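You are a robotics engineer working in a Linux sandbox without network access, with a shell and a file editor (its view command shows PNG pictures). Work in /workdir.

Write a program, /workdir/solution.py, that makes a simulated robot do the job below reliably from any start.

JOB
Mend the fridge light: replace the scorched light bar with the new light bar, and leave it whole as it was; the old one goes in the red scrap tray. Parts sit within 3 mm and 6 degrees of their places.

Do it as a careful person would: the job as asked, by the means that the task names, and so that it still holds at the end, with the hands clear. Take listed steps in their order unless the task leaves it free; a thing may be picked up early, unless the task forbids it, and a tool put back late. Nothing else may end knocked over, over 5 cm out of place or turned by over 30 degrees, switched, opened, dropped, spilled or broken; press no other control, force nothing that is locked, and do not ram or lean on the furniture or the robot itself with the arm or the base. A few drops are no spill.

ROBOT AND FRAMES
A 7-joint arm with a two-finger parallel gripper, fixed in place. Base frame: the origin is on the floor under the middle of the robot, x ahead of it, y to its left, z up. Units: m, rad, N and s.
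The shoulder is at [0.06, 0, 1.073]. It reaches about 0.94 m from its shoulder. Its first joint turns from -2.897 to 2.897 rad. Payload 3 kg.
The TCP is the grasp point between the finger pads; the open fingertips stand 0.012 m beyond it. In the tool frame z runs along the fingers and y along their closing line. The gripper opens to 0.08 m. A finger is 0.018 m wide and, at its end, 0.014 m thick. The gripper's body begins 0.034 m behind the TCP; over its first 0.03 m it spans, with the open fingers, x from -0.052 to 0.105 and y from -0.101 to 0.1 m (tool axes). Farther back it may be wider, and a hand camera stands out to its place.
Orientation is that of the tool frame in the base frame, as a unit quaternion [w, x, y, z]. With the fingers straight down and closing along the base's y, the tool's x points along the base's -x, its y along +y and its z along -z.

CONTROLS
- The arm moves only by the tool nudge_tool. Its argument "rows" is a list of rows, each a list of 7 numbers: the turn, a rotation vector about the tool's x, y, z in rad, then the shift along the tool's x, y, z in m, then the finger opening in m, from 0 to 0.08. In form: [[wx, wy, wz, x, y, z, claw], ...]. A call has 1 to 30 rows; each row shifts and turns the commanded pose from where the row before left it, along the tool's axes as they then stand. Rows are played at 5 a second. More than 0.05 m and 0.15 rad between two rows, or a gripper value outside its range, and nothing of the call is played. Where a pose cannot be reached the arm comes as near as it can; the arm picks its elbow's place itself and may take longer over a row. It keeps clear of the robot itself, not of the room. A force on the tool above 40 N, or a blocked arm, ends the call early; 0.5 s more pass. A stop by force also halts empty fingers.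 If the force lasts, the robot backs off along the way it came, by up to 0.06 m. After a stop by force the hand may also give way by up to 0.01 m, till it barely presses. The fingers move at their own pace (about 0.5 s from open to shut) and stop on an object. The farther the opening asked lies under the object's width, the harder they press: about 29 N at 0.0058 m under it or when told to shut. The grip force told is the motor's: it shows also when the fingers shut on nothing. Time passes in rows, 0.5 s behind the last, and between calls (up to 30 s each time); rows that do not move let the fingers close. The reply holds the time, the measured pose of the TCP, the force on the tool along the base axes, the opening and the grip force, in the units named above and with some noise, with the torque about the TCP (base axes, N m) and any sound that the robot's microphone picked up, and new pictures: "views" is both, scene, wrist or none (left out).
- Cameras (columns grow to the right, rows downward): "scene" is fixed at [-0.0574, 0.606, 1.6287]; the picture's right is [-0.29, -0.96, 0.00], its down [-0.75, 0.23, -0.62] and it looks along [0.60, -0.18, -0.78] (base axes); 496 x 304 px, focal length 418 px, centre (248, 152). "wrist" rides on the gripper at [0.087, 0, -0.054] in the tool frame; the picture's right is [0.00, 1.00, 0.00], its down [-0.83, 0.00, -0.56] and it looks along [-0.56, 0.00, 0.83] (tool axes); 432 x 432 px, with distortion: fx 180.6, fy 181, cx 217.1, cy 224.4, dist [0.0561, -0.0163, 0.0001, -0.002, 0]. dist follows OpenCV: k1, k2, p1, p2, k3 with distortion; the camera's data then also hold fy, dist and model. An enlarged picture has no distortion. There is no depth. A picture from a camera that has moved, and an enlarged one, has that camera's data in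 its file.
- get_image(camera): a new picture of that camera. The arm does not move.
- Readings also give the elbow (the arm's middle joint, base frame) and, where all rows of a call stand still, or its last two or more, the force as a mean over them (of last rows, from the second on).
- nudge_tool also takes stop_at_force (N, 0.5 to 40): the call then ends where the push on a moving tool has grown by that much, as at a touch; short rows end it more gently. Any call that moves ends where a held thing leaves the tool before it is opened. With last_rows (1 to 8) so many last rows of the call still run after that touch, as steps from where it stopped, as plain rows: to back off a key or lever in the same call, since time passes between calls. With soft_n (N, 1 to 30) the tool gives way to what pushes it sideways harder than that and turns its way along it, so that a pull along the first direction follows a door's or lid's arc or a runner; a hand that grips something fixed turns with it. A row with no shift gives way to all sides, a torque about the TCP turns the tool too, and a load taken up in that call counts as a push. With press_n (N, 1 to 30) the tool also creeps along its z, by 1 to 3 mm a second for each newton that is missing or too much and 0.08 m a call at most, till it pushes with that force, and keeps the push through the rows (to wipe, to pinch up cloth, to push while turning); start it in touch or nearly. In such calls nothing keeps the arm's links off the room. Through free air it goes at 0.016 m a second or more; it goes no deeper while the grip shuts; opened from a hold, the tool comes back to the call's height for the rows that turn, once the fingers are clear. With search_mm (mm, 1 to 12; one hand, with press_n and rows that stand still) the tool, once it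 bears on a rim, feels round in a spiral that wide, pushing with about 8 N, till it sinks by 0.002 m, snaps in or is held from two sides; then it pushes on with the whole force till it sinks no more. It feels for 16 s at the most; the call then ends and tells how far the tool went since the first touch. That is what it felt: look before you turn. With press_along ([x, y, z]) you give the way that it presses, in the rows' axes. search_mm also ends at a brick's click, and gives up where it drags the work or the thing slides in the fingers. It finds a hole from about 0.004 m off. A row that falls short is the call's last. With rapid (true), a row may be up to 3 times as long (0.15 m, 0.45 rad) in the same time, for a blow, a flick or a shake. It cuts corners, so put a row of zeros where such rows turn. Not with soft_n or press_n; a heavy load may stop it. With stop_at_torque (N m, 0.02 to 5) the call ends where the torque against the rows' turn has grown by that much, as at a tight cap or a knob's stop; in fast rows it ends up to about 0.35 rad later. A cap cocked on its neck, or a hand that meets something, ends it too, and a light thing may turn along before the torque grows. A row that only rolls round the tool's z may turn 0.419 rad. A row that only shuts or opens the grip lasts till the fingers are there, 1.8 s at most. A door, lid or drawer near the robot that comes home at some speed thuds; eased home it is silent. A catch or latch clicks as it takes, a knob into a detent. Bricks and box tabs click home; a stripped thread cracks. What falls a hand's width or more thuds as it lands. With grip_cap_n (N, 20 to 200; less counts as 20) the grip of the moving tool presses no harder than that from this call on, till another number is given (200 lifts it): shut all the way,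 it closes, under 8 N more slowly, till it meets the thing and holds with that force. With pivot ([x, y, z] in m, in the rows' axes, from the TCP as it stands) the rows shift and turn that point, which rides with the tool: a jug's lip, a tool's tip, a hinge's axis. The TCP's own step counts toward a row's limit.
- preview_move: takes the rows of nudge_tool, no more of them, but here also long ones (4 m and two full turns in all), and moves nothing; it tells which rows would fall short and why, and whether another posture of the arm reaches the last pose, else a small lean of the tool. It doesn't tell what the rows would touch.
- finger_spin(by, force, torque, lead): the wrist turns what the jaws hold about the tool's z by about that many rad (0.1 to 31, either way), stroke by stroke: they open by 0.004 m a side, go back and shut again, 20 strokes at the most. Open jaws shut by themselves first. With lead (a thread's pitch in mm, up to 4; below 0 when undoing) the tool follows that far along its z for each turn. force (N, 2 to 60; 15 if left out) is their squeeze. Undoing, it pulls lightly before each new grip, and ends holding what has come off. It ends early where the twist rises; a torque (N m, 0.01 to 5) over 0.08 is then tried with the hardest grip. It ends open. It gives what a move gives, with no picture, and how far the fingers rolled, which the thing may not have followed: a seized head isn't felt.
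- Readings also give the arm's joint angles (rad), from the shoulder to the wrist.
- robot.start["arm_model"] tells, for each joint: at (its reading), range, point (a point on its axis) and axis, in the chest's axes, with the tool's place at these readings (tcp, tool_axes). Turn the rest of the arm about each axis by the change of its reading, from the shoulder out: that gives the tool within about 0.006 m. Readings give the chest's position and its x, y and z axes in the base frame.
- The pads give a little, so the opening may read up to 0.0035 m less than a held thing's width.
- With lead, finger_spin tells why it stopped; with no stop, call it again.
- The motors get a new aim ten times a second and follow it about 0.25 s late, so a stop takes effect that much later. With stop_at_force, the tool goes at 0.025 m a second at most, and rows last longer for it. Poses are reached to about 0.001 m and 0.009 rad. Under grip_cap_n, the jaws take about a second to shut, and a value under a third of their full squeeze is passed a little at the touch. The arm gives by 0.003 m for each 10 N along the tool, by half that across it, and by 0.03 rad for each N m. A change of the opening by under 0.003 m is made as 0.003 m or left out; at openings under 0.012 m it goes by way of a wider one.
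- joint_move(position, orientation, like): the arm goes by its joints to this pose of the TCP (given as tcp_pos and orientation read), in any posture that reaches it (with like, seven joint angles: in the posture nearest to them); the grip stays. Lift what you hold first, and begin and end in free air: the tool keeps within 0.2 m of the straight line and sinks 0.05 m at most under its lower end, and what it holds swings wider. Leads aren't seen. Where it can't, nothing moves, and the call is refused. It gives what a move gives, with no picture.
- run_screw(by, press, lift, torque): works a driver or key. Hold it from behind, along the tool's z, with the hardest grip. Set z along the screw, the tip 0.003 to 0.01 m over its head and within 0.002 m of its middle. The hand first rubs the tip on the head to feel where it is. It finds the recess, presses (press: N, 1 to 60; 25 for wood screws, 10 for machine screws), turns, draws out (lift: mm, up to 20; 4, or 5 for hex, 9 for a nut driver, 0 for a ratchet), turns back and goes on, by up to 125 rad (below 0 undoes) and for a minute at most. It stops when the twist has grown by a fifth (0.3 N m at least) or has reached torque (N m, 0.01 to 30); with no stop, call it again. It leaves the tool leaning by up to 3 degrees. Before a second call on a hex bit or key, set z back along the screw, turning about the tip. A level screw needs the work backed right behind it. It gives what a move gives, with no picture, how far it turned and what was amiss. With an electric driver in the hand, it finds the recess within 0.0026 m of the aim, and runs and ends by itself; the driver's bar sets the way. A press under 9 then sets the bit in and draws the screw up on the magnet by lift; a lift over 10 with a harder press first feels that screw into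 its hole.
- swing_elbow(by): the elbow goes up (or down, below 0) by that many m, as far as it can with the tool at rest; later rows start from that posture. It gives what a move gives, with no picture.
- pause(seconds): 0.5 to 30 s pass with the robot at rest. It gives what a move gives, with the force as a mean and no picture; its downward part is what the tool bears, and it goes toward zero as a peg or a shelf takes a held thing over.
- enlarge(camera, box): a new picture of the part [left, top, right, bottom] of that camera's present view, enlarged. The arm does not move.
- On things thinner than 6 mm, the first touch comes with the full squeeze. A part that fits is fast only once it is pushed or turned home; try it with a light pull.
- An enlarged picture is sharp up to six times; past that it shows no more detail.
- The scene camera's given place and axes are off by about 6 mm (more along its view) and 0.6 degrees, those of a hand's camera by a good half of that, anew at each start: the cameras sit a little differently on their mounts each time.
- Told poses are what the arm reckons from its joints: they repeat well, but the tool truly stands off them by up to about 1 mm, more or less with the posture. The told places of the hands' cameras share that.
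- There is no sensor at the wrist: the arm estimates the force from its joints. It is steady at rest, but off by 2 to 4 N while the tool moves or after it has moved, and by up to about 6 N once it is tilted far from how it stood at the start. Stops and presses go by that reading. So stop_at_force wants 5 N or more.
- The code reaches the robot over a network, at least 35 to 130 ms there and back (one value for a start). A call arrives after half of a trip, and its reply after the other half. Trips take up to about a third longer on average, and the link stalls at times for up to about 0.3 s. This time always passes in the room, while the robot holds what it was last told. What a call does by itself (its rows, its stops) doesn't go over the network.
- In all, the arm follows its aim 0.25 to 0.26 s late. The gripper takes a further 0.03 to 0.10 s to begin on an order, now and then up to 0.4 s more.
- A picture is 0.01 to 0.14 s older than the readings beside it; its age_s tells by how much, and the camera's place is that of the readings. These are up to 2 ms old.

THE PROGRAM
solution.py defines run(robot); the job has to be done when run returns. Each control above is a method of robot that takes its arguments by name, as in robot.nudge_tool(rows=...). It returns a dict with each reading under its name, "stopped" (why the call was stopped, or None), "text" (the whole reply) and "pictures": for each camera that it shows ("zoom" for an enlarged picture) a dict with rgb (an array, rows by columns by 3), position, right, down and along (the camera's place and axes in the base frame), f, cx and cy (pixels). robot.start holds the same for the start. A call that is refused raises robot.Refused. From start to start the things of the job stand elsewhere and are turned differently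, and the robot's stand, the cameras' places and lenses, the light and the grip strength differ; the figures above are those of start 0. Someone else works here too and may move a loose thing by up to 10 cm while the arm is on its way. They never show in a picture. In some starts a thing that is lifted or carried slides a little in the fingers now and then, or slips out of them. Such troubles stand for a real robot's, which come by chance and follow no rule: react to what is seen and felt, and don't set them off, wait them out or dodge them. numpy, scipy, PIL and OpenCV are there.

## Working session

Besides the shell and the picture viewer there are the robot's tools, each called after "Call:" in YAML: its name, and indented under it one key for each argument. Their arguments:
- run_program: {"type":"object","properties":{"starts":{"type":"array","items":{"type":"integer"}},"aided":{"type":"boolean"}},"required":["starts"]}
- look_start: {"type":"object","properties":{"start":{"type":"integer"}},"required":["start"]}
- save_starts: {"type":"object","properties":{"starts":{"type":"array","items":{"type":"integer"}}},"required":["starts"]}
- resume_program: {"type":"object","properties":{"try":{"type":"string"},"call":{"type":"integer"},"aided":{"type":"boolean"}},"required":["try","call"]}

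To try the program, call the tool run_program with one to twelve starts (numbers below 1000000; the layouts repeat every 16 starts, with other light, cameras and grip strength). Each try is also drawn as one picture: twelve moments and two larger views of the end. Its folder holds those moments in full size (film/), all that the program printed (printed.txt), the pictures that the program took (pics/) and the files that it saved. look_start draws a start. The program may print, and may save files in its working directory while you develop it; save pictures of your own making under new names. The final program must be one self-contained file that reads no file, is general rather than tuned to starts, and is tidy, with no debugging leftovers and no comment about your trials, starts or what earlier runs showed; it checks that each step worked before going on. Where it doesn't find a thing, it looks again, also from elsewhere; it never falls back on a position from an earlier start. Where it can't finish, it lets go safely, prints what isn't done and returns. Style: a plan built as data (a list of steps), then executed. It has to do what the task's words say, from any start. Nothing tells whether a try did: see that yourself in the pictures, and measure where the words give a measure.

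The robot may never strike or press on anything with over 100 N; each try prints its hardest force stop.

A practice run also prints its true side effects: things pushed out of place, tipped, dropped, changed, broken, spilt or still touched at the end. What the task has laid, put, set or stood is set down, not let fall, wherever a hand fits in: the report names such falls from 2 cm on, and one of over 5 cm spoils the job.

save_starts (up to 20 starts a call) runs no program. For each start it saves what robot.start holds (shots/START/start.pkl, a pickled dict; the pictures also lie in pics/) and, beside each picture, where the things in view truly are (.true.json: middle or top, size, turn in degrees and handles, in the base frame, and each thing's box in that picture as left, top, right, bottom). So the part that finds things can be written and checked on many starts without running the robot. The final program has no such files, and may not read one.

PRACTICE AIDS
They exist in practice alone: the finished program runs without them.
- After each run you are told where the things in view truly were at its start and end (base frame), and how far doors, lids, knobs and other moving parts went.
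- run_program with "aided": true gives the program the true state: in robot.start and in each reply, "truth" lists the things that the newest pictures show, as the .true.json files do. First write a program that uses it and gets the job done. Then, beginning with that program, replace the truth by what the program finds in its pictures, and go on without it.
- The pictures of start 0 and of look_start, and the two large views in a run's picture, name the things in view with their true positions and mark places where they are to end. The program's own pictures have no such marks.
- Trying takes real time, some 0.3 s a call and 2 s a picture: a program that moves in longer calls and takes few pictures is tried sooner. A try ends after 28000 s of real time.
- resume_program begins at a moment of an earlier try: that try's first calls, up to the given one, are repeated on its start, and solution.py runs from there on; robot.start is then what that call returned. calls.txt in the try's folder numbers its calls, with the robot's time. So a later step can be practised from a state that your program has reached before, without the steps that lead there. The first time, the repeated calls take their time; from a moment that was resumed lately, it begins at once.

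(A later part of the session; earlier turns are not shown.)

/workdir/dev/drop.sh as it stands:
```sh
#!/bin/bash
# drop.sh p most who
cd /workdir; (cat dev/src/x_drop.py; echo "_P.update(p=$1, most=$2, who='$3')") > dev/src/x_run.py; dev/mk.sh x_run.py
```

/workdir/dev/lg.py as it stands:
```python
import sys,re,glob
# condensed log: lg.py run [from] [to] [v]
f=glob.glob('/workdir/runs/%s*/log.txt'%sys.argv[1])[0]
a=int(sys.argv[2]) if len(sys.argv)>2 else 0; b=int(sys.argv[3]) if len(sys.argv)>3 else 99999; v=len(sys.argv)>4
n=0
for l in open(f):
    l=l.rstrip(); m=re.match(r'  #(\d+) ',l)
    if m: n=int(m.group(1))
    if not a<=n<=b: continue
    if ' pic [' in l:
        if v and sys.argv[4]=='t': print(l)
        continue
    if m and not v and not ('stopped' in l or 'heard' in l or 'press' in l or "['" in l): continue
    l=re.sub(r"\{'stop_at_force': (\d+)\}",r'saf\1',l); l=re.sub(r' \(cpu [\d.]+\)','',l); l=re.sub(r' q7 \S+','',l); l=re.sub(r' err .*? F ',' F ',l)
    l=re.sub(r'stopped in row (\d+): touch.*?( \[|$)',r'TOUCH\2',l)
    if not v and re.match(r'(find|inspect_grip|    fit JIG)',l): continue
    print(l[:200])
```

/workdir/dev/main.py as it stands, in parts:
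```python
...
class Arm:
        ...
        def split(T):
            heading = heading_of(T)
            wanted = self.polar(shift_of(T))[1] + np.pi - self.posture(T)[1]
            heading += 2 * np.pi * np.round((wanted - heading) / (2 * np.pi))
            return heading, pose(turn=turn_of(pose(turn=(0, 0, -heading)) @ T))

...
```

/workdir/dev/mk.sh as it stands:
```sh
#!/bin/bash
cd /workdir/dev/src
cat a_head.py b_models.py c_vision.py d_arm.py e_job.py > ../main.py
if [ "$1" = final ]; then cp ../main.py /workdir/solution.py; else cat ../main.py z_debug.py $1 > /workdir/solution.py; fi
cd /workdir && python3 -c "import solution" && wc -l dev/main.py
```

Call:
run_program:
  starts: [158,161,168,172,173,174,175,178]
  aided: true

```text
start 158: the program ran to its end; ended at 755 s after 332 calls; force stops 0; side effects: none; picture: runs/046_start158/film.png
truly, at the start (base frame, m): new light bar middle [0.497, 0.573, 0.746], turned -5.0 degrees; reflector middle [0.307, 0.661, 0.792], turned -45.0 degrees; diffuser middle [0.307, 0.661, 0.802], turned -45.0 degrees; push clip middle [0.268, 0.701, 0.804], turned -45.0 degrees; push clip middle [0.347, 0.622, 0.804], turned -45.0 degrees; light cover middle [0.307, 0.661, 0.795], turned -45.0 degrees; scorched light bar middle [0.307, 0.661, 0.78], turned -45.0 degrees; red scrap tray top [0.424, 0.384, 0.744], turned -84.0 degrees; scrap tray middle [0.424, 0.384, 0.752], turned -84.0 degrees
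truly, at the end (base frame, m): new light bar middle [0.308, 0.66, 0.78], turned -45.0 degrees; reflector middle [0.308, 0.661, 0.792], turned -45.0 degrees; diffuser middle [0.309, 0.661, 0.802], turned -45.0 degrees; push clip middle [0.268, 0.701, 0.804], turned -157.0 degrees; push clip middle [0.347, 0.622, 0.804], turned -79.0 degrees; light cover middle [0.307, 0.661, 0.795], turned -45.0 degrees; scorched light bar middle [0.425, 0.38, 0.75], turned -84.0 degrees; red scrap tray top [0.424, 0.38, 0.744], turned -84.0 degrees; scrap tray middle [0.424, 0.38, 0.752], turned -84.0 degrees
The light is mended and the scorched bar is in the scrap tray.
calls 332 pics 79 ['the diffuser is not in the hand', 'the arm was stopped on its way', 'the first clip is not in the hand', 'the arm was stopped on its way', 'the first clip is not in the hand', 'the first clip does not lie right', 'the arm was stopped on its way', 'the reflector is not in the hand', 'the reflector does not lie right', 'the arm was stopped on its way', 'the second clip is not in the hand', 'the arm was stopped on its way', 'the second clip is not in the hand', 'the second clip does not lie right', 'the second clip does not lie right']

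start 161: the program ran to its end; ended at 469 s after 262 calls; force stops 1, the hardest at 40 N; side effects: none; picture: runs/046_start161/film.png
truly, at the start (base frame, m): new light bar middle [0.353, 0.587, 0.746], turned 34.0 degrees; reflector middle [0.272, 0.697, 0.792], turned -45.0 degrees; diffuser middle [0.272, 0.697, 0.802], turned -45.0 degrees; push clip middle [0.233, 0.736, 0.804], turned -45.0 degrees; light cover middle [0.272, 0.697, 0.795], turned -45.0 degrees; scorched light bar middle [0.272, 0.697, 0.78], turned -45.0 degrees; red scrap tray top [0.603, 0.637, 0.744], turned -1.0 degrees
truly, at the end (base frame, m): new light bar middle [0.272, 0.697, 0.78], turned -45.0 degrees; reflector middle [0.272, 0.697, 0.792], turned -45.0 degrees; diffuser middle [0.272, 0.697, 0.802], turned -45.0 degrees; push clip middle [0.233, 0.736, 0.804], turned 58.0 degrees; push clip middle [0.312, 0.657, 0.804], turned -30.0 degrees; light cover middle [0.272, 0.697, 0.795], turned -45.0 degrees; scorched light bar middle [0.591, 0.636, 0.75], turned 170.0 degrees; red scrap tray top [0.603, 0.637, 0.744], turned -1.0 degrees
The light is mended and the scorched bar is in the scrap tray.
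calls 262 pics 66 ['the arm was stopped on its way', 'the second clip is not in the hand', 'the new bar does not lie right', 'the arm was stopped on its way', 'the second clip is not in the hand', 'the arm was stopped on its way', 'the first clip is not in the hand', 'the arm was stopped on its way', 'the first clip is not in the hand']

start 168: the program ran to its end; ended at 563 s after 292 calls; force stops 0; side effects: none; picture: runs/046_start168/film.png
truly, at the start (base frame, m): new light bar middle [0.43, 0.579, 0.746], turned 43.0 degrees; reflector middle [0.131, 0.626, 0.792], turned -45.0 degrees; diffuser middle [0.131, 0.626, 0.802], turned -45.0 degrees; push clip middle [0.091, 0.665, 0.804], turned -45.0 degrees; push clip middle [0.17, 0.586, 0.804], turned -45.0 degrees; light cover middle [0.131, 0.626, 0.795], turned -45.0 degrees; scorched light bar middle [0.131, 0.626, 0.78], turned -45.0 degrees; red scrap tray top [0.27, 0.483, 0.744], turned -147.0 degrees; scrap tray middle [0.27, 0.483, 0.752], turned -147.0 degrees
truly, at the end (base frame, m): new light bar middle [0.131, 0.626, 0.78], turned -45.0 degrees; reflector middle [0.131, 0.626, 0.792], turned -45.0 degrees; diffuser middle [0.131, 0.626, 0.802], turned -45.0 degrees; push clip middle [0.091, 0.665, 0.804], turned -58.0 degrees; push clip middle [0.17, 0.586, 0.804], turned 166.0 degrees; light cover middle [0.131, 0.626, 0.795], turned -45.0 degrees; scorched light bar middle [0.27, 0.483, 0.75], turned 33.0 degrees; red scrap tray top [0.27, 0.483, 0.744], turned -147.0 degrees; scrap tray middle [0.27, 0.483, 0.752], turned -147.0 degrees; leaflet middle [0.27, 0.85, 0.873], turned -31.0 degrees
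The light is mended and the scorched bar is in the scrap tray.
calls 292 pics 66 ['the arm was stopped on its way', 'the first clip is not in the hand', 'the first clip does not lie right', 'the arm was stopped on its way', 'the first clip is not in the hand', 'the first clip does not lie right', 'the arm was stopped on its way', 'the second clip is not in the hand', 'the arm was stopped on its way', 'the second clip is not in the hand', 'the arm was stopped on its way', 'the cover is not in the hand']

start 172: the program ran to its end; ended at 553 s after 310 calls; force stops 0; side effects: none; picture: runs/046_start172/film.png
truly, at the start (base frame, m): new light bar middle [0.441, 0.698, 0.746], turned -21.0 degrees; reflector middle [0.237, 0.732, 0.792], turned -45.0 degrees; diffuser middle [0.237, 0.732, 0.802], turned -45.0 degrees; push clip middle [0.197, 0.771, 0.804], turned -45.0 degrees; push clip middle [0.276, 0.692, 0.804], turned -45.0 degrees; light cover middle [0.237, 0.732, 0.795], turned -45.0 degrees; red scrap tray top [0.546, 0.554, 0.744], turned -123.0 degrees
truly, at the end (base frame, m): new light bar middle [0.237, 0.732, 0.78], turned -45.0 degrees; reflector middle [0.237, 0.732, 0.792], turned -45.0 degrees; diffuser middle [0.237, 0.732, 0.802], turned -45.0 degrees; push clip middle [0.197, 0.771, 0.804], turned 108.0 degrees; push clip middle [0.276, 0.692, 0.804], turned 144.0 degrees; light cover middle [0.237, 0.732, 0.795], turned -45.0 degrees; scorched light bar middle [0.547, 0.554, 0.75], turned -123.0 degrees; red scrap tray top [0.546, 0.554, 0.744], turned -123.0 degrees
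The light is mended and the scorched bar is in the scrap tray.
calls 310 pics 84 ['the arm was stopped on its way', 'the first clip is not in the hand', 'the arm was stopped on its way', 'the second clip is not in the hand', 'the second clip does not lie right', 'the arm was stopped on its way', 'the second clip is not in the hand', 'the arm was stopped on its way', 'the first clip is not in the hand', 'the first clip does not lie right', 'the first clip does not lie right']

start 173: the program ran to its end; ended at 583 s after 284 calls; force stops 0; side effects: none; picture: runs/046_start173/film.png
truly, at the start (base frame, m): new light bar middle [0.508, 0.642, 0.746], turned -168.0 degrees; reflector middle [0.201, 0.697, 0.792], turned -45.0 degrees; diffuser middle [0.201, 0.697, 0.802], turned -45.0 degrees; push clip middle [0.162, 0.736, 0.804], turned -45.0 degrees; push clip middle [0.241, 0.657, 0.804], turned -45.0 degrees; light cover middle [0.201, 0.697, 0.795], turned -45.0 degrees; red scrap tray top [0.338, 0.412, 0.744], turned -11.0 degrees; scrap tray middle [0.338, 0.412, 0.752], turned -11.0 degrees
truly, at the end (base frame, m): new light bar middle [0.201, 0.697, 0.78], turned 135.0 degrees; reflector middle [0.201, 0.697, 0.792], turned -45.0 degrees; diffuser middle [0.201, 0.697, 0.802], turned -44.0 degrees; push clip middle [0.162, 0.736, 0.804], turned -110.0 degrees; push clip middle [0.241, 0.657, 0.804], turned 49.0 degrees; light cover middle [0.201, 0.697, 0.795], turned -45.0 degrees; scorched light bar middle [0.338, 0.411, 0.75], turned -12.0 degrees; red scrap tray top [0.339, 0.412, 0.744], turned -11.0 degrees; scrap tray middle [0.339, 0.412, 0.752], turned -11.0 degrees
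The light is mended and the scorched bar is in the scrap tray.
calls 284 pics 63 ['the arm was stopped on its way', 'the first clip is not in the hand', 'the first clip cannot be reached', 'the first clip does not lie right', 'the arm was stopped on its way', 'the second clip is not in the hand', 'the arm was stopped on its way', 'the second clip is not in the hand', 'the second clip does not lie right']

start 174: the program ran to its end; ended at 445 s after 252 calls; force stops 0; side effects: none; picture: runs/046_start174/film.png
truly, at the start (base frame, m): new light bar middle [0.497, 0.573, 0.746], turned -5.0 degrees; reflector middle [0.308, 0.661, 0.792], turned -45.0 degrees; diffuser middle [0.308, 0.661, 0.802], turned -45.0 degrees; push clip middle [0.268, 0.701, 0.804], turned -45.0 degrees; push clip middle [0.347, 0.622, 0.804], turned -45.0 degrees; light cover middle [0.308, 0.661, 0.795], turned -45.0 degrees; scorched light bar middle [0.308, 0.661, 0.78], turned -45.0 degrees; red scrap tray top [0.424, 0.384, 0.744], turned -84.0 degrees; scrap tray middle [0.424, 0.384, 0.752], turned -84.0 degrees
truly, at the end (base frame, m): new light bar middle [0.307, 0.662, 0.78], turned -45.0 degrees; reflector middle [0.308, 0.662, 0.792], turned -45.0 degrees; diffuser middle [0.307, 0.662, 0.802], turned -45.0 degrees; push clip middle [0.268, 0.701, 0.804], turned -32.0 degrees; push clip middle [0.347, 0.622, 0.804], turned -61.0 degrees; light cover middle [0.308, 0.661, 0.795], turned -45.0 degrees; scorched light bar middle [0.425, 0.385, 0.75], turned -84.0 degrees; red scrap tray top [0.424, 0.384, 0.744], turned -84.0 degrees; scrap tray middle [0.424, 0.384, 0.752], turned -84.0 degrees
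The light is mended and the scorched bar is in the scrap tray.
calls 252 pics 64 ['the arm was stopped on its way', 'the second clip is not in the hand', 'the arm was stopped on its way', 'the second clip is not in the hand', 'the arm was stopped on its way', 'the first clip is not in the hand']

start 175: the program ran to its end; ended at 457 s after 264 calls; force stops 0; side effects: none; picture: runs/046_start175/film.png
truly, at the start (base frame, m): new light bar middle [0.592, 0.335, 0.746], turned 106.0 degrees; reflector middle [0.485, 0.4, 0.792], turned -90.0 degrees; diffuser middle [0.485, 0.4, 0.802], turned -90.0 degrees; push clip middle [0.485, 0.456, 0.804], turned -90.0 degrees; push clip middle [0.485, 0.344, 0.804], turned -90.0 degrees; light cover middle [0.485, 0.4, 0.795], turned -90.0 degrees; scorched light bar middle [0.485, 0.4, 0.78], turned -90.0 degrees; red scrap tray top [0.649, 0.105, 0.744], turned 16.0 degrees
truly, at the end (base frame, m): new light bar middle [0.486, 0.4, 0.78], turned 90.0 degrees; reflector middle [0.485, 0.399, 0.792], turned -90.0 degrees; diffuser middle [0.486, 0.4, 0.802], turned -90.0 degrees; push clip middle [0.485, 0.456, 0.804], turned 167.0 degrees; push clip middle [0.485, 0.344, 0.804], turned -100.0 degrees; light cover middle [0.485, 0.4, 0.795], turned -90.0 degrees; scorched light bar middle [0.649, 0.106, 0.75], turned -165.0 degrees; red scrap tray top [0.649, 0.105, 0.744], turned 16.0 degrees
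The light is mended and the scorched bar is in the scrap tray.
calls 264 pics 65 ['something lies where the cover was to go', 'the arm was stopped on its way', 'the second clip is not in the hand', 'the arm was stopped on its way', 'the second clip is not in the hand', 'the arm was stopped on its way', 'the first clip is not in the hand', 'the arm was stopped on its way', 'the first clip is not in the hand']

start 178: the program ran to its end; ended at 585 s after 314 calls; force stops 0; side effects: none; picture: runs/046_start178/film.png
truly, at the start (base frame, m): new light bar middle [0.551, 0.542, 0.746], turned 44.0 degrees; reflector middle [0.343, 0.626, 0.792], turned -45.0 degrees; diffuser middle [0.343, 0.626, 0.802], turned -45.0 degrees; push clip middle [0.303, 0.665, 0.804], turned -45.0 degrees; push clip middle [0.382, 0.586, 0.804], turned -45.0 degrees; light cover middle [0.343, 0.626, 0.795], turned -45.0 degrees; red scrap tray top [0.473, 0.373, 0.744], turned -34.0 degrees; scrap tray middle [0.473, 0.373, 0.752], turned -34.0 degrees
truly, at the end (base frame, m): new light bar middle [0.343, 0.626, 0.78], turned -45.0 degrees; reflector middle [0.343, 0.626, 0.792], turned -45.0 degrees; diffuser middle [0.344, 0.626, 0.802], turned -45.0 degrees; push clip middle [0.303, 0.665, 0.804], turned -29.0 degrees; push clip middle [0.382, 0.586, 0.804], turned 66.0 degrees; light cover middle [0.343, 0.626, 0.795], turned -45.0 degrees; scorched light bar middle [0.473, 0.373, 0.75], turned -34.0 degrees; red scrap tray top [0.473, 0.373, 0.744], turned -34.0 degrees; scrap tray middle [0.473, 0.373, 0.752], turned -34.0 degrees
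The light is mended and the scorched bar is in the scrap tray.
calls 314 pics 71 ['the arm was stopped on its way', 'the first clip is not in the hand', 'the arm was stopped on its way', 'the first clip is not in the hand', 'the first clip does not lie right', 'the arm was stopped on its way', 'the second clip is not in the hand', 'the arm was stopped on its way', 'the second clip is not in the hand', 'the arm was stopped on its way', 'the cover is not in the hand', 'the cover does not lie right', 'the cover does not lie right']
```

```bash
cd /workdir; python3 dev/lg.py 046_start161 0 9999 | grep -n -B12 -A14 "new bar does not lie right" | cut -c1-200; grep -n "40 N\|above" runs/046_start161/log.txt | cut -c1-330
```

```text
86-   grip -0.8 0.5 16.8 | -0 1 0
87-  #112 t215.1 n7 saf6 at 270.9 181.9 23.3 | -93 307 -2516  F [-0.3, 0.1, 1.7] w23.4/0 g31 TOUCH
88-    fit SCORCHED_BAR sup 0.68  at 268.5 183.5 3.6 | -1 0 -2535  moved 0.3 0.4 -0.4 | -0 -0 -4
89-move new bar seat
90-    fit NEW_BAR sup 0.93  at 133.6 -20.3 -0.4 | 0 -0 1385  moved -0.0 0.2 -0.2 | -0 -1 -1
91-pick new bar
92-   grip 49.9 0.5 16.6 | -0 0 0
93-lay
94-    fit NEW_BAR sup 0.98  at -150.5 -136.9 49.4 | 7 -57 3  moved 0.2 -0.0 -2.6 | 0 -55 0
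95-   grip 50.7 0.5 16.4 | -0 56 -0
96-  #127 t246.6 n7 saf6 at -99.8 -137.0 18.5 | -0 58 -1  F [-2.2, 1.3, 0.0] w23.5/0 g32 TOUCH
97-    fit NEW_BAR sup 1.00  at -150.3 -136.1 0.2 | 0 -1 -4  moved 0.3 1.3 0.2 | 0 -1 -3
98:!! Setback the new bar does not lie right
99-move new bar seat
100-    fit NEW_BAR sup 0.98  at -149.7 -136.4 0.4 | 0 -2 -4  moved 0.6 -0.3 0.1 | -0 -1 -0
101-pick new bar
102-   grip 0.1 0.5 17.7 | 0 2 0
103-fit
104-    fit NEW_BAR sup 0.95  at -0.2 0.1 78.2 | 7 2 -3  moved -0.2 0.0 -0.1 | -0 4 -0
105-   grip 0.2 0.4 17.9 | 0 -2 0
106-  #142 t268.1 n6 saf6 at -0.2 -0.5 52.1 | 3 -3 -3  F [-1.5, -1.0, -0.1] w23.2/0 g30 stopped in row 4: the force on the tool passed its limit at 40 N (the readings are from after the stop); the com
107-    fit NEW_BAR sup 1.00  at -1.0 0.4 34.0 | -0 0 -3  moved -1.3 0.4 0.0 | -0 0 -2
108-move reflector seat
109-    fit REFLECTOR sup 0.77  at 24.4 -136.4 1.0 | -0 -2 -1  moved 0.2 -0.0 0.3 | -0 -1 -0
110-pick reflector
111-   grip -0.7 0.5 14.5 | -0 -1 -0
112-fit
260:  #142 t268.1 n6 {'stop_at_force': 6} at -0.2 -0.5 52.1 | 3 -3 -3  err -0.4 -0.3 6.2 | 3 -1 -3  F [-1.5, -1.0, -0.1] w23.2/0 g30 q7 -0.79,0.91,0.53 stopped in row 4: the force on the tool passed its limit at 40 N (the readings are from after the stop); the commanded pose is now the measured one 
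```

```bash
cd /workdir; python3 dev/lg.py 046_start175 14 45 t | sed -E "s/\('(scorched|refl|diff|push|clear|jig)[^)]*\)//g" | grep -v matches | cut -c1-220
```

```text
  #14 t31.5 n18  at 149.5 -87.3 359.4 | 101 204 -928  F [-0.9, -1.3, 0.9] w80.1/80 g0
  #15 pic [0, 0, 432, 432] ('new light bar', [0.592, 0.335, 0.746], 106.0, 0)     ('light cover', [0.485, 0.4, 0.795], -90.0, 0) 
    fit LEAFLET sup 1.00  at -128.7 192.1 0.0 | -0 0 70  moved 7.5 1.5 0.0 | -0 0 -21
  #16 t36.0 n9  at 9.8 -107.5 299.5 | 74 212 -681  F [-0.7, 0.0, 0.2] w80.1/80 g0
  #17 pic [0, 0, 432, 432] ('new light bar', [0.592, 0.335, 0.746], 106.0, 0)     ('light cover', [0.485, 0.4, 0.795], -90.0, 0) 
    fit LEAFLET sup 1.00  at -129.3 191.6 0.0 | 0 0 70  moved 5.1 -2.4 0.0 | 0 0 -21
  #18 t40.5 n9  at 209.9 42.3 299.9 | 135 195 -1178  F [-0.8, 1.4, -0.3] w80.1/80 g0
  #19 pic [0, 0, 432, 432] ('new light bar', [0.592, 0.335, 0.746], 106.0, 0)     ('light cover', [0.485, 0.4, 0.795], -90.0, 0)  ('scrap tray', [0.649, 0.105, 0.752], 16.0, 0)
    fit LEAFLET sup 0.72  at -130.4 192.2 -0.0 | -0 0 70  moved 9.7 2.2 -0.0 | -0 0 -18
hunt
  #20 t45.2 n9  at 149.4 -87.2 360.2 | 100 209 -927  F [-1.1, -0.6, 1.3] w80.1/80 g0
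  #21 pic [0, 0, 432, 432] ('new light bar', [0.592, 0.335, 0.746], 106.0, 0)     ('light cover', [0.485, 0.4, 0.795], -90.0, 0) 
    fit LEAFLET sup 1.00  at -128.9 192.0 0.0 | -0 0 71  moved 9.1 0.6 0.0 | -0 0 -22
  #22 pic [35, 102, 145, 212] ('new light bar', [0.592, 0.335, 0.746], 106.0, 0)     ('light cover', [0.485, 0.4, 0.795], -90.0, 0) 
    fit TRAY sup 1.00  at 295.1 165.7 -2.0 | -2 3 1845  moved 2.8 -1.1 -2.0 | 1 3 -27
  #23 pic [160, 159, 232, 231] ('new light bar', [0.592, 0.335, 0.746], 106.0, 0)     ('light cover', [0.485, 0.4, 0.795], -90.0, 0) 
    fit NEW_BAR sup 1.00  at 65.1 107.0 -0.5 | 0 -1 -2857  moved -0.1 0.5 -0.5 | 0 0 55
move cover bench
find cover
  #24 t57.4 n18  at 0.1 -0.0 124.2 | 4 -1 1  F [0.1, -0.9, 1.8] w80.1/80 g0
  #25 pic [90, 70, 334, 314] ('new light bar', [0.592, 0.335, 0.746], 106.0, 0)     ('light cover', [0.485, 0.4, 0.795], -90.0, 0)  ('scrap tray', [0.649, 0.105, 0.752], 16.0, 0)
    fit JIG sup 1.00  at -0.1 -0.1 0.0 | -0 -0 2  moved -0.1 -0.1 0.0 | -0 -0 2
    fit COVER sup 1.00  at -0.6 0.2 34.0 | -0 0 -1  moved -0.7 0.1 0.0 | -0 0 0
pick cover
  #26 t59.0 n3  at -1.0 0.4 96.0 | 3 -0 -1  F [0.9, -0.4, 0.1] w74.0/74 g0
  #27 t61.0 n7 saf6 at -1.2 0.6 66.5 | 3 -0 -1  F [-0.5, 1.2, 0.9] w74.0/74 g0
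  #28 t62.8 n5  at -1.1 0.3 66.4 | 3 -0 2  F [-1.1, 0.8, -0.3] w50.2/0 g37
KEYS ['stopped', 'text', 't', 'tcp_pos', 'orientation', 'force', 'wrist_torque', 'width', 'grip_force', 'joint angles', 'elbow', "joints allow a turn about the tool's z of", 'chest position', 'chest a
  #29 t64.6 n6  at -0.7 0.3 82.4 | 1 -1 -1  F [-2.1, -1.6, 0.8] w50.2/0 g37  ['heard: pop']
  #30 t65.6 n2  at -0.3 0.5 110.1 | 1 -1 -1  F [-0.7, -0.4, 0.4] w50.3/0 g37
   grip -0.5 -0.0 32.4 | 0 -0 -0
lay
  #31 t70.0 n18  at -250.6 -24.3 84.3 | 3 -0 -1  F [-1.3, -0.8, -0.8] w50.3/0 g37
inspect_grip
  #32 pic [68, 117, 340, 389] ('new light bar', [0.592, 0.335, 0.746], 106.0, 0)     ('light cover', [0.46, 0.65, 0.813], -90.0, 0) 
    fit COVER sup 1.00  at -250.3 -24.3 52.5 | -0 3 -0  moved 0.0 0.4 0.9 | -0 3 -0
   grip -0.7 -0.4 31.5 | 0 -3 0
  #33 t73.0 n10 saf6 at -250.2 -25.1 40.4 | 3 -0 -1  F [-2.7, 0.1, 2.5] w50.0/0 g36 TOUCH
  #34 t74.1 n2  at -250.1 -25.4 82.7 | 1 -1 -1  F [-1.8, -0.1, -0.7] w50.0/0 g35
!! Setback something lies where the cover was to go
move cover bench
lay
  #35 t78.2 n16  at 1.2 -137.1 82.5 | 3 -0 2  F [-1.6, -0.8, -2.0] w50.0/0 g36
inspect_grip
  #36 pic [65, 117, 339, 391] ('new light bar', [0.592, 0.335, 0.746], 106.0, 0)     ('light cover', [0.348, 0.398, 0.804], -90.0, 0)  ('scrap tray', [0.649, 0.105, 0.752], 16.0, 0)
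    fit COVER sup 0.87  at 1.4 -137.0 42.9 | -0 5 1  moved -0.3 -0.0 -7.9 | 0 2 -0
   grip -0.5 -0.4 39.4 | -0 -5 0
  #37 t80.8 n8 saf6 at -0.4 -137.8 44.6 | 3 -0 2  F [-1.5, 0.7, -0.4] w50.0/0 g36
  #38 t82.4 n7 saf6 at -0.8 -137.6 39.8 | 3 -0 -1  F [-0.7, 0.5, -0.5] w50.0/0 g36 TOUCH
  #39 t84.1 n2  at -0.9 -137.7 39.8 | 0 0 2  F [-0.5, 0.2, 0.0] w74.0/74 g0
  #40 t85.3 n3  at -0.4 -137.9 79.8 | 3 -0 -1  F [-1.7, -0.6, 1.1] w74.0/74 g0
  #41 t86.1 n1  at -0.8 -137.6 91.3 | 1 -10 -1  F [0.2, -1.1, 0.1] w74.0/74 g0
  #42 pic [108, 109, 312, 313] ('new light bar', [0.592, 0.335, 0.746], 106.0, 0)     ('light cover', [0.347, 0.4, 0.761], -90.0, 0)  ('scrap tray', [0.649, 0.105, 0.752], 16.0, 0)
    fit COVER sup 1.00  at 0.0 -137.5 0.0 | -0 1 -7  moved 0.5 -0.3 0.0 | -0 1 -6
move diffuser bench
find diffuser
  #43 t88.5 n8  at -0.1 0.7 124.8 | -1 -4 2  F [-1.7, 0.4, 0.6] w79.9/80 g0
  #44 pic [107, 69, 319, 281] ('new light bar', [0.592, 0.335, 0.746], 106.0, 0)     ('light cover', [0.347, 0.4, 0.761], -90.0, 0)  ('scrap tray', [0.649, 0.105, 0.752], 16.0, 0)
    fit JIG sup 1.00  at 0.2 -0.1 0.0 | -0 -0 -0  moved 0.2 -0.1 0.0 | -0 -0 -0
    fit DIFFUSER sup 1.00  at -0.2 0.2 56.0 | -0 -0 -0  moved -0.1 -0.0 0.0 | -0 -0 1
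pick diffuser
  #45 t90.0 n3  at -0.5 0.0 102.9 | -1 -4 2  F [-1.0, 0.9, -1.1] w45.9/46 g0
```

```bash
cd /workdir; for r in runs/04[0-6]_*; do python3 - "$r" <<'E'
import sys,re
try: L=open(sys.argv[1]+'/log.txt').read().split('\n')
except: sys.exit()
for i,l in enumerate(L):
    if 'passed its limit' in l:
        mv=[x for x in L[:i] if x.startswith('move')][-1]
        act=[x for x in L[:i] if re.match('(pick|lay|fit|drag|fish|hunt|find)',x)][-1]
        print(sys.argv[1][5:], mv.split(' (')[0], act.split()[0], re.sub(r' q7.*?stopped',' stopped',l)[:215].replace('the force on the tool passed its limit',''))
E
done; grep -n -i "limit" runs/043_start1003/calls.txt runs/043_start1007/calls.txt | cut -c1-250; head -c 600 runs/043_start1003/calls.txt
```

```text
046_start161 move new bar seat fit   #142 t268.1 n6 {'stop_at_force': 6} at -0.2 -0.5 52.1 | 3 -3 -3  err -0.4 -0.3 6.2 | 3 -1 -3  F [-1.5, -1.0, -0.1] w23.2/0 g30 stopped in row 4:  at 40 N (the readings are fro
1 3.2 s nudge_tool
2 3.3 s enlarge
3 6.7 s enlarge
4 7.4 s enlarge
5 11.7 s nudge_tool
6 11.7 s enlarge
7 17.6 s nudge_tool
8 17.6 s enlarge
9 21.1 s nudge_tool
10 21.1 s enlarge
11 22.9 s nudge_tool
12 24.1 s nudge_tool
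13 25.4 s nudge_tool
14 30.7 s nudge_tool
15 30.7 s enlarge
16 35.1 s nudge_tool
17 35.1 s enlarge
18 39.1 s nudge_tool
19 39.1 s enlarge
20 42.9 s nudge_tool
21 42.9 s enlarge
22 45.6 s enlarge
23 47.9 s enlarge
24 52.0 s nudge_tool
25 52.1 s enlarge
26 53.3 s nudge_tool
27 55.3 s nudge_tool
28 57.0 s nudge_tool
29 58.8 s nudge_tool
30 59.7 s nudge_tool
31 63.1 s nudge_tool
3
```

```bash
cd /workdir; grep -l "passed its limit" runs/0[23]*/log.txt | wc -l; ls -d runs/0[234]* | wc -l; for r in runs/03*_*; do python3 - "$r" <<'E'
import sys,re
try: L=open(sys.argv[1]+'/log.txt').read().split('\n')
except: sys.exit()
for i,l in enumerate(L):
    if 'passed its limit' in l:
        mv=[x for x in L[:i] if x.startswith('move')][-1]
        act=[x for x in L[:i] if re.match('(pick|lay|fit|drag|fish|hunt|find)',x)][-1]
        print(sys.argv[1][5:], mv.split(' (')[0], act.split()[0], re.sub(r' F .*?stopped',' stopped',l)[:175].replace('the force on the tool passed its limit',''))
E
done; sed -n 255,262p runs/046_start161/log.txt | cut -c1-200
```

```text
8
137
032_start12 move first clip seat fit   #211 t375.7 n2  at 55.8 0.8 71.5 | 6 -15 3  err -0.7 0.6 0.3 | 6 7 2  stopped in row 1:  at  
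037_start111 move cover bench pick   #93 t171.6 n5  at -0.4 0.1 66.2 | -1 1 -1  err 0.5 0.1 0.2 | -1 1 -1  stopped in row 1:  at 40 N (the readings are from after the stop)
037_start111 move cover bench pick   #179 t320.9 n5  at -0.8 0.1 65.8 | -1 1 -0  err -0.0 0.0 -0.2 | -1 1 -0  stopped in row 1:  at 40 N (the readings are from after the st
038_start100 move cover bench pick   #181 t360.4 n5  at -1.6 -0.1 66.0 | -3 1 -3  err -0.5 0.0 -0.0 | -3 1 -3  stopped in row 1:  at 40 N (the readings are from after the s
039_start97 move cover bench drag   #122 t339.9 n17  at 0.8 33.8 88.1 | -4 -9 -1569  err 0.2 -0.2 8.5 | 3 -8 -1  stopped in row 17:  at 69 N (the readings are from after t
039_start97 move cover bench drag   #144 t477.0 n17  at -2.7 29.3 88.2 | -2 -8 -1563  err -0.4 0.5 8.6 | 4 -6 2  stopped in row 17:  at 68 N (the readings are from after t
039_start97 move cover bench drag   #155 t558.3 n17  at 1.6 31.8 88.3 | -3 -11 -1565  err 0.8 0.7 8.7 | 5 -9 -1  stopped in row 17:  at 59 N (the readings are from after t
039_start97 move cover bench drag   #177 t697.5 n17  at 1.0 32.9 88.1 | -5 -5 -1563  err 0.3 -0.3 8.5 | -0 -6 1  stopped in row 17:  at 63 N (the readings are from after t
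  #139 pic [125, 165, 311, 351] ('new light bar', [0.272, 0.696, 0.824], -45.0, 1) ('reflector', [0.193, 0.584, 0.746], -45.0, 0) ('diffuser', [0.087, 0.776, 0.746], -45.0, 0) ('push clip', [0.173, 0.
    fit NEW_BAR sup 0.95  at -0.2 0.1 78.2 | 7 2 -3  moved -0.2 0.0 -0.1 | -0 4 -0
   grip 0.2 0.4 17.9 | 0 -2 0
  #140 t264.5 n2 {'stop_at_force': 6} at 0.5 -0.3 86.0 | 3 -3 -5  err 0.3 -0.1 0.1 | 3 -1 -5  F [-0.9, 1.3, -0.5] w23.2/0 g31 q7 -0.79,0.95,0.56  
  #141 t266.8 n8 {'stop_at_force': 6} at -0.0 -0.5 56.5 | 4 -0 -3  err -0.2 -0.3 0.6 | 4 2 -3  F [-0.2, 0.6, 0.2] w23.2/0 g32 q7 -0.79,0.92,0.54  
  #142 t268.1 n6 {'stop_at_force': 6} at -0.2 -0.5 52.1 | 3 -3 -3  err -0.4 -0.3 6.2 | 3 -1 -3  F [-1.5, -1.0, -0.1] w23.2/0 g30 q7 -0.79,0.91,0.53 stopped in row 4: the force on the tool passed its l
  #143 t269.4 n2  at -0.2 -0.4 52.1 | 3 -3 -5  err -0.4 -0.2 0.0 | 3 -1 -5  F [-1.2, -0.8, 0.3] w38.2/38 g0 q7 -0.79,0.91,0.53  
  #144 t270.6 n3  at 0.2 -0.3 91.7 | 3 -3 -3  err -0.0 -0.1 -0.4 | 3 -1 -3  F [-0.5, 0.0, -1.1] w38.2/38 g0 q7 -0.80,0.96,0.56  
```

```bash
cd /workdir; dev/drop.sh 0.6 1 "cover diffuser reflector bar"
```

```text
1556 dev/main.py
```

Call:
run_program:
  starts: [176,177,179,180,181,182,183,184,185,186]
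  aided: true

```text
start 176: the program ran to its end; ended at 509 s after 270 calls; force stops 1, the hardest at 40 N; side effects: none; picture: runs/047_start176/film.png
truly, at the start (base frame, m): new light bar middle [0.74, 0.565, 0.746], turned 85.0 degrees; reflector middle [0.414, 0.626, 0.792], turned -45.0 degrees; diffuser middle [0.414, 0.626, 0.802], turned -45.0 degrees; push clip middle [0.374, 0.665, 0.804], turned -45.0 degrees; push clip middle [0.453, 0.586, 0.804], turned -45.0 degrees; light cover middle [0.414, 0.626, 0.795], turned -45.0 degrees; scorched light bar middle [0.414, 0.626, 0.78], turned -45.0 degrees; red scrap tray top [0.502, 0.373, 0.744], turned -63.0 degrees; scrap tray middle [0.502, 0.373, 0.752], turned -63.0 degrees
truly, at the end (base frame, m): new light bar middle [0.413, 0.626, 0.78], turned -45.0 degrees; reflector middle [0.413, 0.626, 0.792], turned -45.0 degrees; diffuser middle [0.413, 0.626, 0.802], turned -45.0 degrees; push clip middle [0.374, 0.665, 0.804], turned -45.0 degrees; push clip middle [0.453, 0.586, 0.804], turned -23.0 degrees; light cover middle [0.414, 0.626, 0.795], turned -45.0 degrees; scorched light bar middle [0.502, 0.374, 0.75], turned -63.0 degrees; red scrap tray top [0.503, 0.373, 0.744], turned -63.0 degrees; scrap tray middle [0.503, 0.373, 0.752], turned -63.0 degrees; leaflet middle [0.581, 0.82, 0.873], turned -32.0 degrees
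The light is mended and the scorched bar is in the scrap tray.
calls 270 pics 62 ['the arm was stopped on its way', 'the cover is not in the hand', 'the arm was stopped on its way', 'the new bar is not in the hand', 'the new bar does not lie right', 'the arm was stopped on its way', 'the reflector is not in the hand', 'the arm was stopped on its way', 'the diffuser is not in the hand']

start 177: the program ran to its end; ended at 294 s after 130 calls; force stops 0; side effects: rw burnt was dropped, not set down; picture: runs/047_start177/film.png
truly, at the start (base frame, m): new light bar middle [0.353, 0.587, 0.746], turned 34.0 degrees; reflector middle [0.272, 0.697, 0.792], turned -45.0 degrees; diffuser middle [0.272, 0.697, 0.802], turned -45.0 degrees; push clip middle [0.233, 0.736, 0.804], turned -45.0 degrees; push clip middle [0.312, 0.657, 0.804], turned -45.0 degrees; light cover middle [0.272, 0.697, 0.795], turned -45.0 degrees; scorched light bar middle [0.272, 0.697, 0.78], turned -45.0 degrees; red scrap tray top [0.603, 0.637, 0.744], turned -1.0 degrees
truly, at the end (base frame, m): new light bar middle [0.353, 0.587, 0.746], turned 34.0 degrees; reflector middle [0.176, 0.589, 0.746], turned -46.0 degrees; diffuser middle [0.086, 0.775, 0.746], turned -45.0 degrees; push clip middle [0.096, 0.678, 0.747], turned -45.0 degrees; push clip middle [0.318, 0.494, 0.747], turned -45.0 degrees; light cover middle [0.485, 0.519, 0.761], turned -45.0 degrees; scorched light bar middle [0.393, 0.769, 0.752], turned -62.0 degrees; red scrap tray top [0.603, 0.637, 0.744], turned -1.0 degrees
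Stopped: the scorched bar cannot be reached.
Not done: lay the scorched bar in the scrap tray; set the new bar on the pins; put the reflector back; push the second clip home; push the first clip home; put the diffuser back; snap the cover on.
calls 130 pics 38 ['the arm was stopped on its way', 'the cover is not in the hand', 'the arm was stopped on its way', 'the reflector is not in the hand', 'the arm was stopped on its way', 'the scorched bar is not in the hand', 'the scorched bar cannot be reached', 'the scorched bar cannot be reached']

start 179: the program ran to its end; ended at 481 s after 284 calls; force stops 0; side effects: none; picture: runs/047_start179/film.png
truly, at the start (base frame, m): new light bar middle [0.82, 0.13, 0.746], turned -174.0 degrees; reflector middle [0.635, 0.45, 0.792], turned -90.0 degrees; diffuser middle [0.635, 0.45, 0.802], turned -90.0 degrees; push clip middle [0.635, 0.506, 0.804], turned -90.0 degrees; push clip middle [0.635, 0.394, 0.804], turned -90.0 degrees; light cover middle [0.635, 0.45, 0.795], turned -90.0 degrees; scorched light bar middle [0.635, 0.45, 0.78], turned -90.0 degrees; red scrap tray top [0.598, 0.106, 0.744], turned -70.0 degrees
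truly, at the end (base frame, m): new light bar middle [0.635, 0.45, 0.78], turned -90.0 degrees; reflector middle [0.635, 0.449, 0.792], turned -90.0 degrees; diffuser middle [0.635, 0.449, 0.802], turned -90.0 degrees; push clip middle [0.635, 0.506, 0.804], turned -90.0 degrees; push clip middle [0.635, 0.394, 0.804], turned -89.0 degrees; light cover middle [0.635, 0.45, 0.795], turned -90.0 degrees; scorched light bar middle [0.598, 0.106, 0.75], turned -70.0 degrees; red scrap tray top [0.598, 0.106, 0.744], turned -70.0 degrees; leaflet middle [0.887, 0.421, 0.873], turned -75.0 degrees
The light is mended and the scorched bar is in the scrap tray.
calls 284 pics 83 ['the arm was stopped on its way', 'the diffuser is not in the hand', 'the new bar sits badly in the hand', 'the new bar does not lie right', 'the arm was stopped on its way', 'the reflector is not in the hand', 'the arm was stopped on its way', 'the cover is not in the hand']

start 180: the program ran to its end; ended at 478 s after 274 calls; force stops 0; side effects: none; picture: runs/047_start180/film.png
truly, at the start (base frame, m): new light bar middle [0.63, 0.587, 0.746], turned -90.0 degrees; reflector middle [0.272, 0.697, 0.792], turned -45.0 degrees; diffuser middle [0.272, 0.697, 0.802], turned -45.0 degrees; push clip middle [0.233, 0.736, 0.804], turned -45.0 degrees; push clip middle [0.312, 0.657, 0.804], turned -45.0 degrees; light cover middle [0.272, 0.697, 0.795], turned -45.0 degrees; scorched light bar middle [0.272, 0.697, 0.78], turned -45.0 degrees; red scrap tray top [0.43, 0.522, 0.744], turned 100.0 degrees
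truly, at the end (base frame, m): new light bar middle [0.272, 0.697, 0.78], turned -45.0 degrees; reflector middle [0.273, 0.697, 0.792], turned -45.0 degrees; diffuser middle [0.273, 0.697, 0.802], turned -45.0 degrees; push clip middle [0.233, 0.736, 0.804], turned -46.0 degrees; push clip middle [0.312, 0.657, 0.804], turned -45.0 degrees; light cover middle [0.272, 0.697, 0.795], turned -45.0 degrees; scorched light bar middle [0.431, 0.523, 0.75], turned -80.0 degrees; red scrap tray top [0.43, 0.522, 0.744], turned 100.0 degrees; scrap tray middle [0.43, 0.522, 0.752], turned 100.0 degrees
The light is mended and the scorched bar is in the scrap tray.
calls 274 pics 70 ['the arm was stopped on its way', 'the cover is not in the hand', 'the arm was stopped on its way', 'the diffuser is not in the hand', 'the arm was stopped on its way', 'the reflector is not in the hand', 'the arm was stopped on its way', 'the new bar is not in the hand', 'something is in the way of the cover']

start 181: the program ran to its end; ended at 435 s after 254 calls; force stops 0; side effects: none; picture: runs/047_start181/film.png
truly, at the start (base frame, m): new light bar middle [0.424, 0.517, 0.746], turned -80.0 degrees; reflector middle [0.272, 0.626, 0.792], turned -45.0 degrees; diffuser middle [0.272, 0.626, 0.802], turned -45.0 degrees; push clip middle [0.233, 0.665, 0.804], turned -45.0 degrees; light cover middle [0.272, 0.626, 0.795], turned -45.0 degrees; red scrap tray top [0.296, 0.381, 0.744], turned -48.0 degrees; scrap tray middle [0.296, 0.381, 0.752], turned -48.0 degrees
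truly, at the end (base frame, m): new light bar middle [0.272, 0.626, 0.78], turned -45.0 degrees; reflector middle [0.272, 0.626, 0.792], turned -45.0 degrees; diffuser middle [0.272, 0.626, 0.802], turned -45.0 degrees; push clip middle [0.233, 0.665, 0.804], turned -66.0 degrees; push clip middle [0.312, 0.586, 0.804], turned -45.0 degrees; light cover middle [0.272, 0.626, 0.795], turned -45.0 degrees; scorched light bar middle [0.296, 0.382, 0.75], turned -48.0 degrees; red scrap tray top [0.296, 0.381, 0.744], turned -48.0 degrees; scrap tray middle [0.296, 0.381, 0.752], turned -48.0 degrees
The light is mended and the scorched bar is in the scrap tray.
calls 254 pics 59 ['the arm was stopped on its way', 'the cover is not in the hand', 'the arm was stopped on its way', 'the reflector is not in the hand', 'the arm was stopped on its way', 'the scorched bar is not in the hand', 'the arm was stopped on its way', 'the diffuser is not in the hand']

start 182: the program ran to its end; ended at 565 s after 298 calls; force stops 0; side effects: none; picture: runs/047_start182/film.png
truly, at the start (base frame, m): new light bar middle [0.557, 0.639, 0.746], turned 151.0 degrees; reflector middle [0.201, 0.697, 0.792], turned -45.0 degrees; diffuser middle [0.201, 0.697, 0.802], turned -45.0 degrees; push clip middle [0.162, 0.736, 0.804], turned -45.0 degrees; push clip middle [0.241, 0.657, 0.804], turned -45.0 degrees; light cover middle [0.201, 0.697, 0.795], turned -45.0 degrees; red scrap tray top [0.423, 0.481, 0.744], turned 20.0 degrees; scrap tray middle [0.423, 0.481, 0.752], turned 20.0 degrees
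truly, at the end (base frame, m): new light bar middle [0.202, 0.696, 0.78], turned 135.0 degrees; reflector middle [0.201, 0.697, 0.792], turned -45.0 degrees; diffuser middle [0.201, 0.696, 0.802], turned -45.0 degrees; push clip middle [0.162, 0.736, 0.804], turned -46.0 degrees; push clip middle [0.241, 0.657, 0.804], turned -45.0 degrees; light cover middle [0.201, 0.697, 0.795], turned -45.0 degrees; scorched light bar middle [0.422, 0.48, 0.75], turned 20.0 degrees; red scrap tray top [0.423, 0.481, 0.744], turned 20.0 degrees; scrap tray middle [0.423, 0.481, 0.752], turned 20.0 degrees
The light is mended and the scorched bar is in the scrap tray.
calls 298 pics 71 ['the arm was stopped on its way', 'the cover is not in the hand', 'the cover does not lie right', 'the cover does not lie right', 'the arm was stopped on its way', 'the diffuser is not in the hand', 'the new bar does not lie right', 'the arm was stopped on its way', 'the new bar is not in the hand', 'the arm was stopped on its way', 'the reflector is not in the hand', 'the diffuser does not lie right']

start 183: the program ran to its end; ended at 276 s after 130 calls; force stops 1, the hardest at 40 N; side effects: none; picture: runs/047_start183/film.png
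truly, at the start (base frame, m): new light bar middle [0.442, 0.546, 0.746], turned -31.0 degrees; reflector middle [0.131, 0.626, 0.792], turned -45.0 degrees; diffuser middle [0.131, 0.626, 0.802], turned -45.0 degrees; push clip middle [0.091, 0.665, 0.804], turned -45.0 degrees; push clip middle [0.17, 0.586, 0.804], turned -45.0 degrees; light cover middle [0.131, 0.626, 0.795], turned -45.0 degrees; scorched light bar middle [0.131, 0.626, 0.78], turned -45.0 degrees; red scrap tray top [0.276, 0.409, 0.744], turned -30.0 degrees; scrap tray middle [0.276, 0.409, 0.752], turned -30.0 degrees
truly, at the end (base frame, m): new light bar middle [0.442, 0.546, 0.746], turned -31.0 degrees; reflector middle [0.042, 0.538, 0.746], turned -45.0 degrees; diffuser middle [-0.029, 0.767, 0.746], turned -45.0 degrees; push clip middle [-0.055, 0.705, 0.747], turned -45.0 degrees; push clip middle [0.334, 0.511, 0.747], turned -46.0 degrees; light cover middle [0.29, 0.662, 0.761], turned -45.0 degrees; scorched light bar middle [0.151, 0.627, 0.788], turned -37.0 degrees; red scrap tray top [0.276, 0.409, 0.744], turned -30.0 degrees; scrap tray middle [0.276, 0.409, 0.752], turned -30.0 degrees
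Stopped: could not find the scorched bar.
Not done: lay the scorched bar in the scrap tray; set the new bar on the pins; put the reflector back; push the second clip home; push the first clip home; put the diffuser back; snap the cover on.
calls 130 pics 42 ['the arm was stopped on its way', 'the scorched bar is not in the hand', 'could not find the scorched bar']

start 184: the program ran to its end; ended at 624 s after 288 calls; force stops 0; side effects: none; picture: runs/047_start184/film.png
truly, at the start (base frame, m): new light bar middle [0.43, 0.579, 0.746], turned 43.0 degrees; reflector middle [0.131, 0.626, 0.792], turned -45.0 degrees; diffuser middle [0.131, 0.626, 0.802], turned -45.0 degrees; push clip middle [0.091, 0.665, 0.804], turned -45.0 degrees; push clip middle [0.17, 0.586, 0.804], turned -45.0 degrees; light cover middle [0.131, 0.626, 0.795], turned -45.0 degrees; scorched light bar middle [0.131, 0.626, 0.78], turned -45.0 degrees; red scrap tray top [0.27, 0.483, 0.744], turned -147.0 degrees
truly, at the end (base frame, m): new light bar middle [0.131, 0.626, 0.78], turned 135.0 degrees; reflector middle [0.131, 0.627, 0.792], turned -45.0 degrees; diffuser middle [0.13, 0.627, 0.802], turned -45.0 degrees; push clip middle [0.091, 0.665, 0.804], turned -45.0 degrees; push clip middle [0.17, 0.586, 0.804], turned -45.0 degrees; light cover middle [0.131, 0.626, 0.795], turned 135.0 degrees; scorched light bar middle [0.269, 0.484, 0.75], turned 34.0 degrees; red scrap tray top [0.27, 0.483, 0.744], turned -147.0 degrees; scrap tray middle [0.27, 0.483, 0.752], turned -147.0 degrees; leaflet middle [0.27, 0.85, 0.873], turned -31.0 degrees
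The light is mended and the scorched bar is in the scrap tray.
calls 288 pics 69 ['the arm was stopped on its way', 'the cover is not in the hand', 'the arm was stopped on its way', 'the cover is not in the hand', 'the cover does not lie right', 'the arm was stopped on its way', 'the diffuser is not in the hand', 'the diffuser cannot be reached', 'the arm was stopped on its way', 'the reflector is not in the hand', 'the arm was stopped on its way', 'the scorched bar is not in the hand', 'the arm was stopped on its way', 'the new bar is not in the hand', 'the reflector cannot be reached']

start 185: the program ran to its end; ended at 299 s after 141 calls; force stops 0; side effects: none; picture: runs/047_start185/film.png
truly, at the start (base frame, m): new light bar middle [0.307, 0.55, 0.746], turned -134.0 degrees; reflector middle [0.308, 0.732, 0.792], turned -45.0 degrees; diffuser middle [0.308, 0.732, 0.802], turned -45.0 degrees; push clip middle [0.268, 0.771, 0.804], turned -45.0 degrees; push clip middle [0.347, 0.692, 0.804], turned -45.0 degrees; light cover middle [0.308, 0.732, 0.795], turned -45.0 degrees; scorched light bar middle [0.308, 0.732, 0.78], turned -45.0 degrees; red scrap tray top [0.543, 0.554, 0.744], turned 119.0 degrees; scrap tray middle [0.543, 0.554, 0.752], turned 119.0 degrees
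truly, at the end (base frame, m): new light bar middle [0.307, 0.55, 0.746], turned -133.0 degrees; reflector middle [0.414, 0.486, 0.746], turned -45.0 degrees; diffuser middle [0.265, 0.561, 0.746], turned 29.0 degrees; push clip middle [0.238, 0.608, 0.747], turned -45.0 degrees; push clip middle [0.414, 0.572, 0.747], turned -46.0 degrees; light cover middle [0.148, 0.732, 0.761], turned -45.0 degrees; scorched light bar middle [0.379, 0.762, 0.746], turned -42.0 degrees; red scrap tray top [0.543, 0.554, 0.744], turned 119.0 degrees
Stopped: the scorched bar cannot be reached.
Not done: lay the scorched bar in the scrap tray; set the new bar on the pins; put the reflector back; push the second clip home; push the first clip home; put the diffuser back; snap the cover on.
calls 141 pics 43 ['the arm was stopped on its way', 'the cover is not in the hand', 'the arm was stopped on its way', 'the diffuser is not in the hand', 'the arm was stopped on its way', 'the reflector is not in the hand', 'the arm was stopped on its way', 'the scorched bar is not in the hand', 'the scorched bar cannot be reached', 'the scorched bar cannot be reached']

start 186: the program ran to its end; ended at 308 s after 139 calls; force stops 0; side effects: rw burnt was dropped, not set down; picture: runs/047_start186/film.png
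truly, at the start (base frame, m): new light bar middle [0.503, 0.672, 0.746], turned -156.0 degrees; reflector middle [0.308, 0.732, 0.792], turned -45.0 degrees; diffuser middle [0.308, 0.732, 0.802], turned -45.0 degrees; push clip middle [0.268, 0.771, 0.804], turned -45.0 degrees; push clip middle [0.347, 0.692, 0.804], turned -45.0 degrees; light cover middle [0.308, 0.732, 0.795], turned -45.0 degrees; scorched light bar middle [0.308, 0.732, 0.78], turned -45.0 degrees; red scrap tray top [0.594, 0.498, 0.744], turned 40.0 degrees; scrap tray middle [0.594, 0.498, 0.752], turned 40.0 degrees
truly, at the end (base frame, m): new light bar middle [0.503, 0.672, 0.746], turned -156.0 degrees; reflector middle [0.246, 0.564, 0.746], turned -45.0 degrees; diffuser middle [0.432, 0.573, 0.746], turned -45.0 degrees; push clip middle [0.317, 0.582, 0.747], turned -45.0 degrees; push clip middle [0.494, 0.6, 0.747], turned -48.0 degrees; light cover middle [0.15, 0.732, 0.761], turned -45.0 degrees; scorched light bar middle [0.435, 0.795, 0.746], turned -18.0 degrees; red scrap tray top [0.594, 0.498, 0.744], turned 40.0 degrees
Stopped: the scorched bar cannot be reached.
Not done: lay the scorched bar in the scrap tray; set the new bar on the pins; put the reflector back; push the second clip home; push the first clip home; put the diffuser back; snap the cover on.
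calls 139 pics 36 ['the arm was stopped on its way', 'the cover is not in the hand', 'the arm was stopped on its way', 'the reflector is not in the hand', 'the arm was stopped on its way', 'the scorched bar is not in the hand', 'the scorched bar cannot be reached', 'the scorched bar cannot be reached']
```

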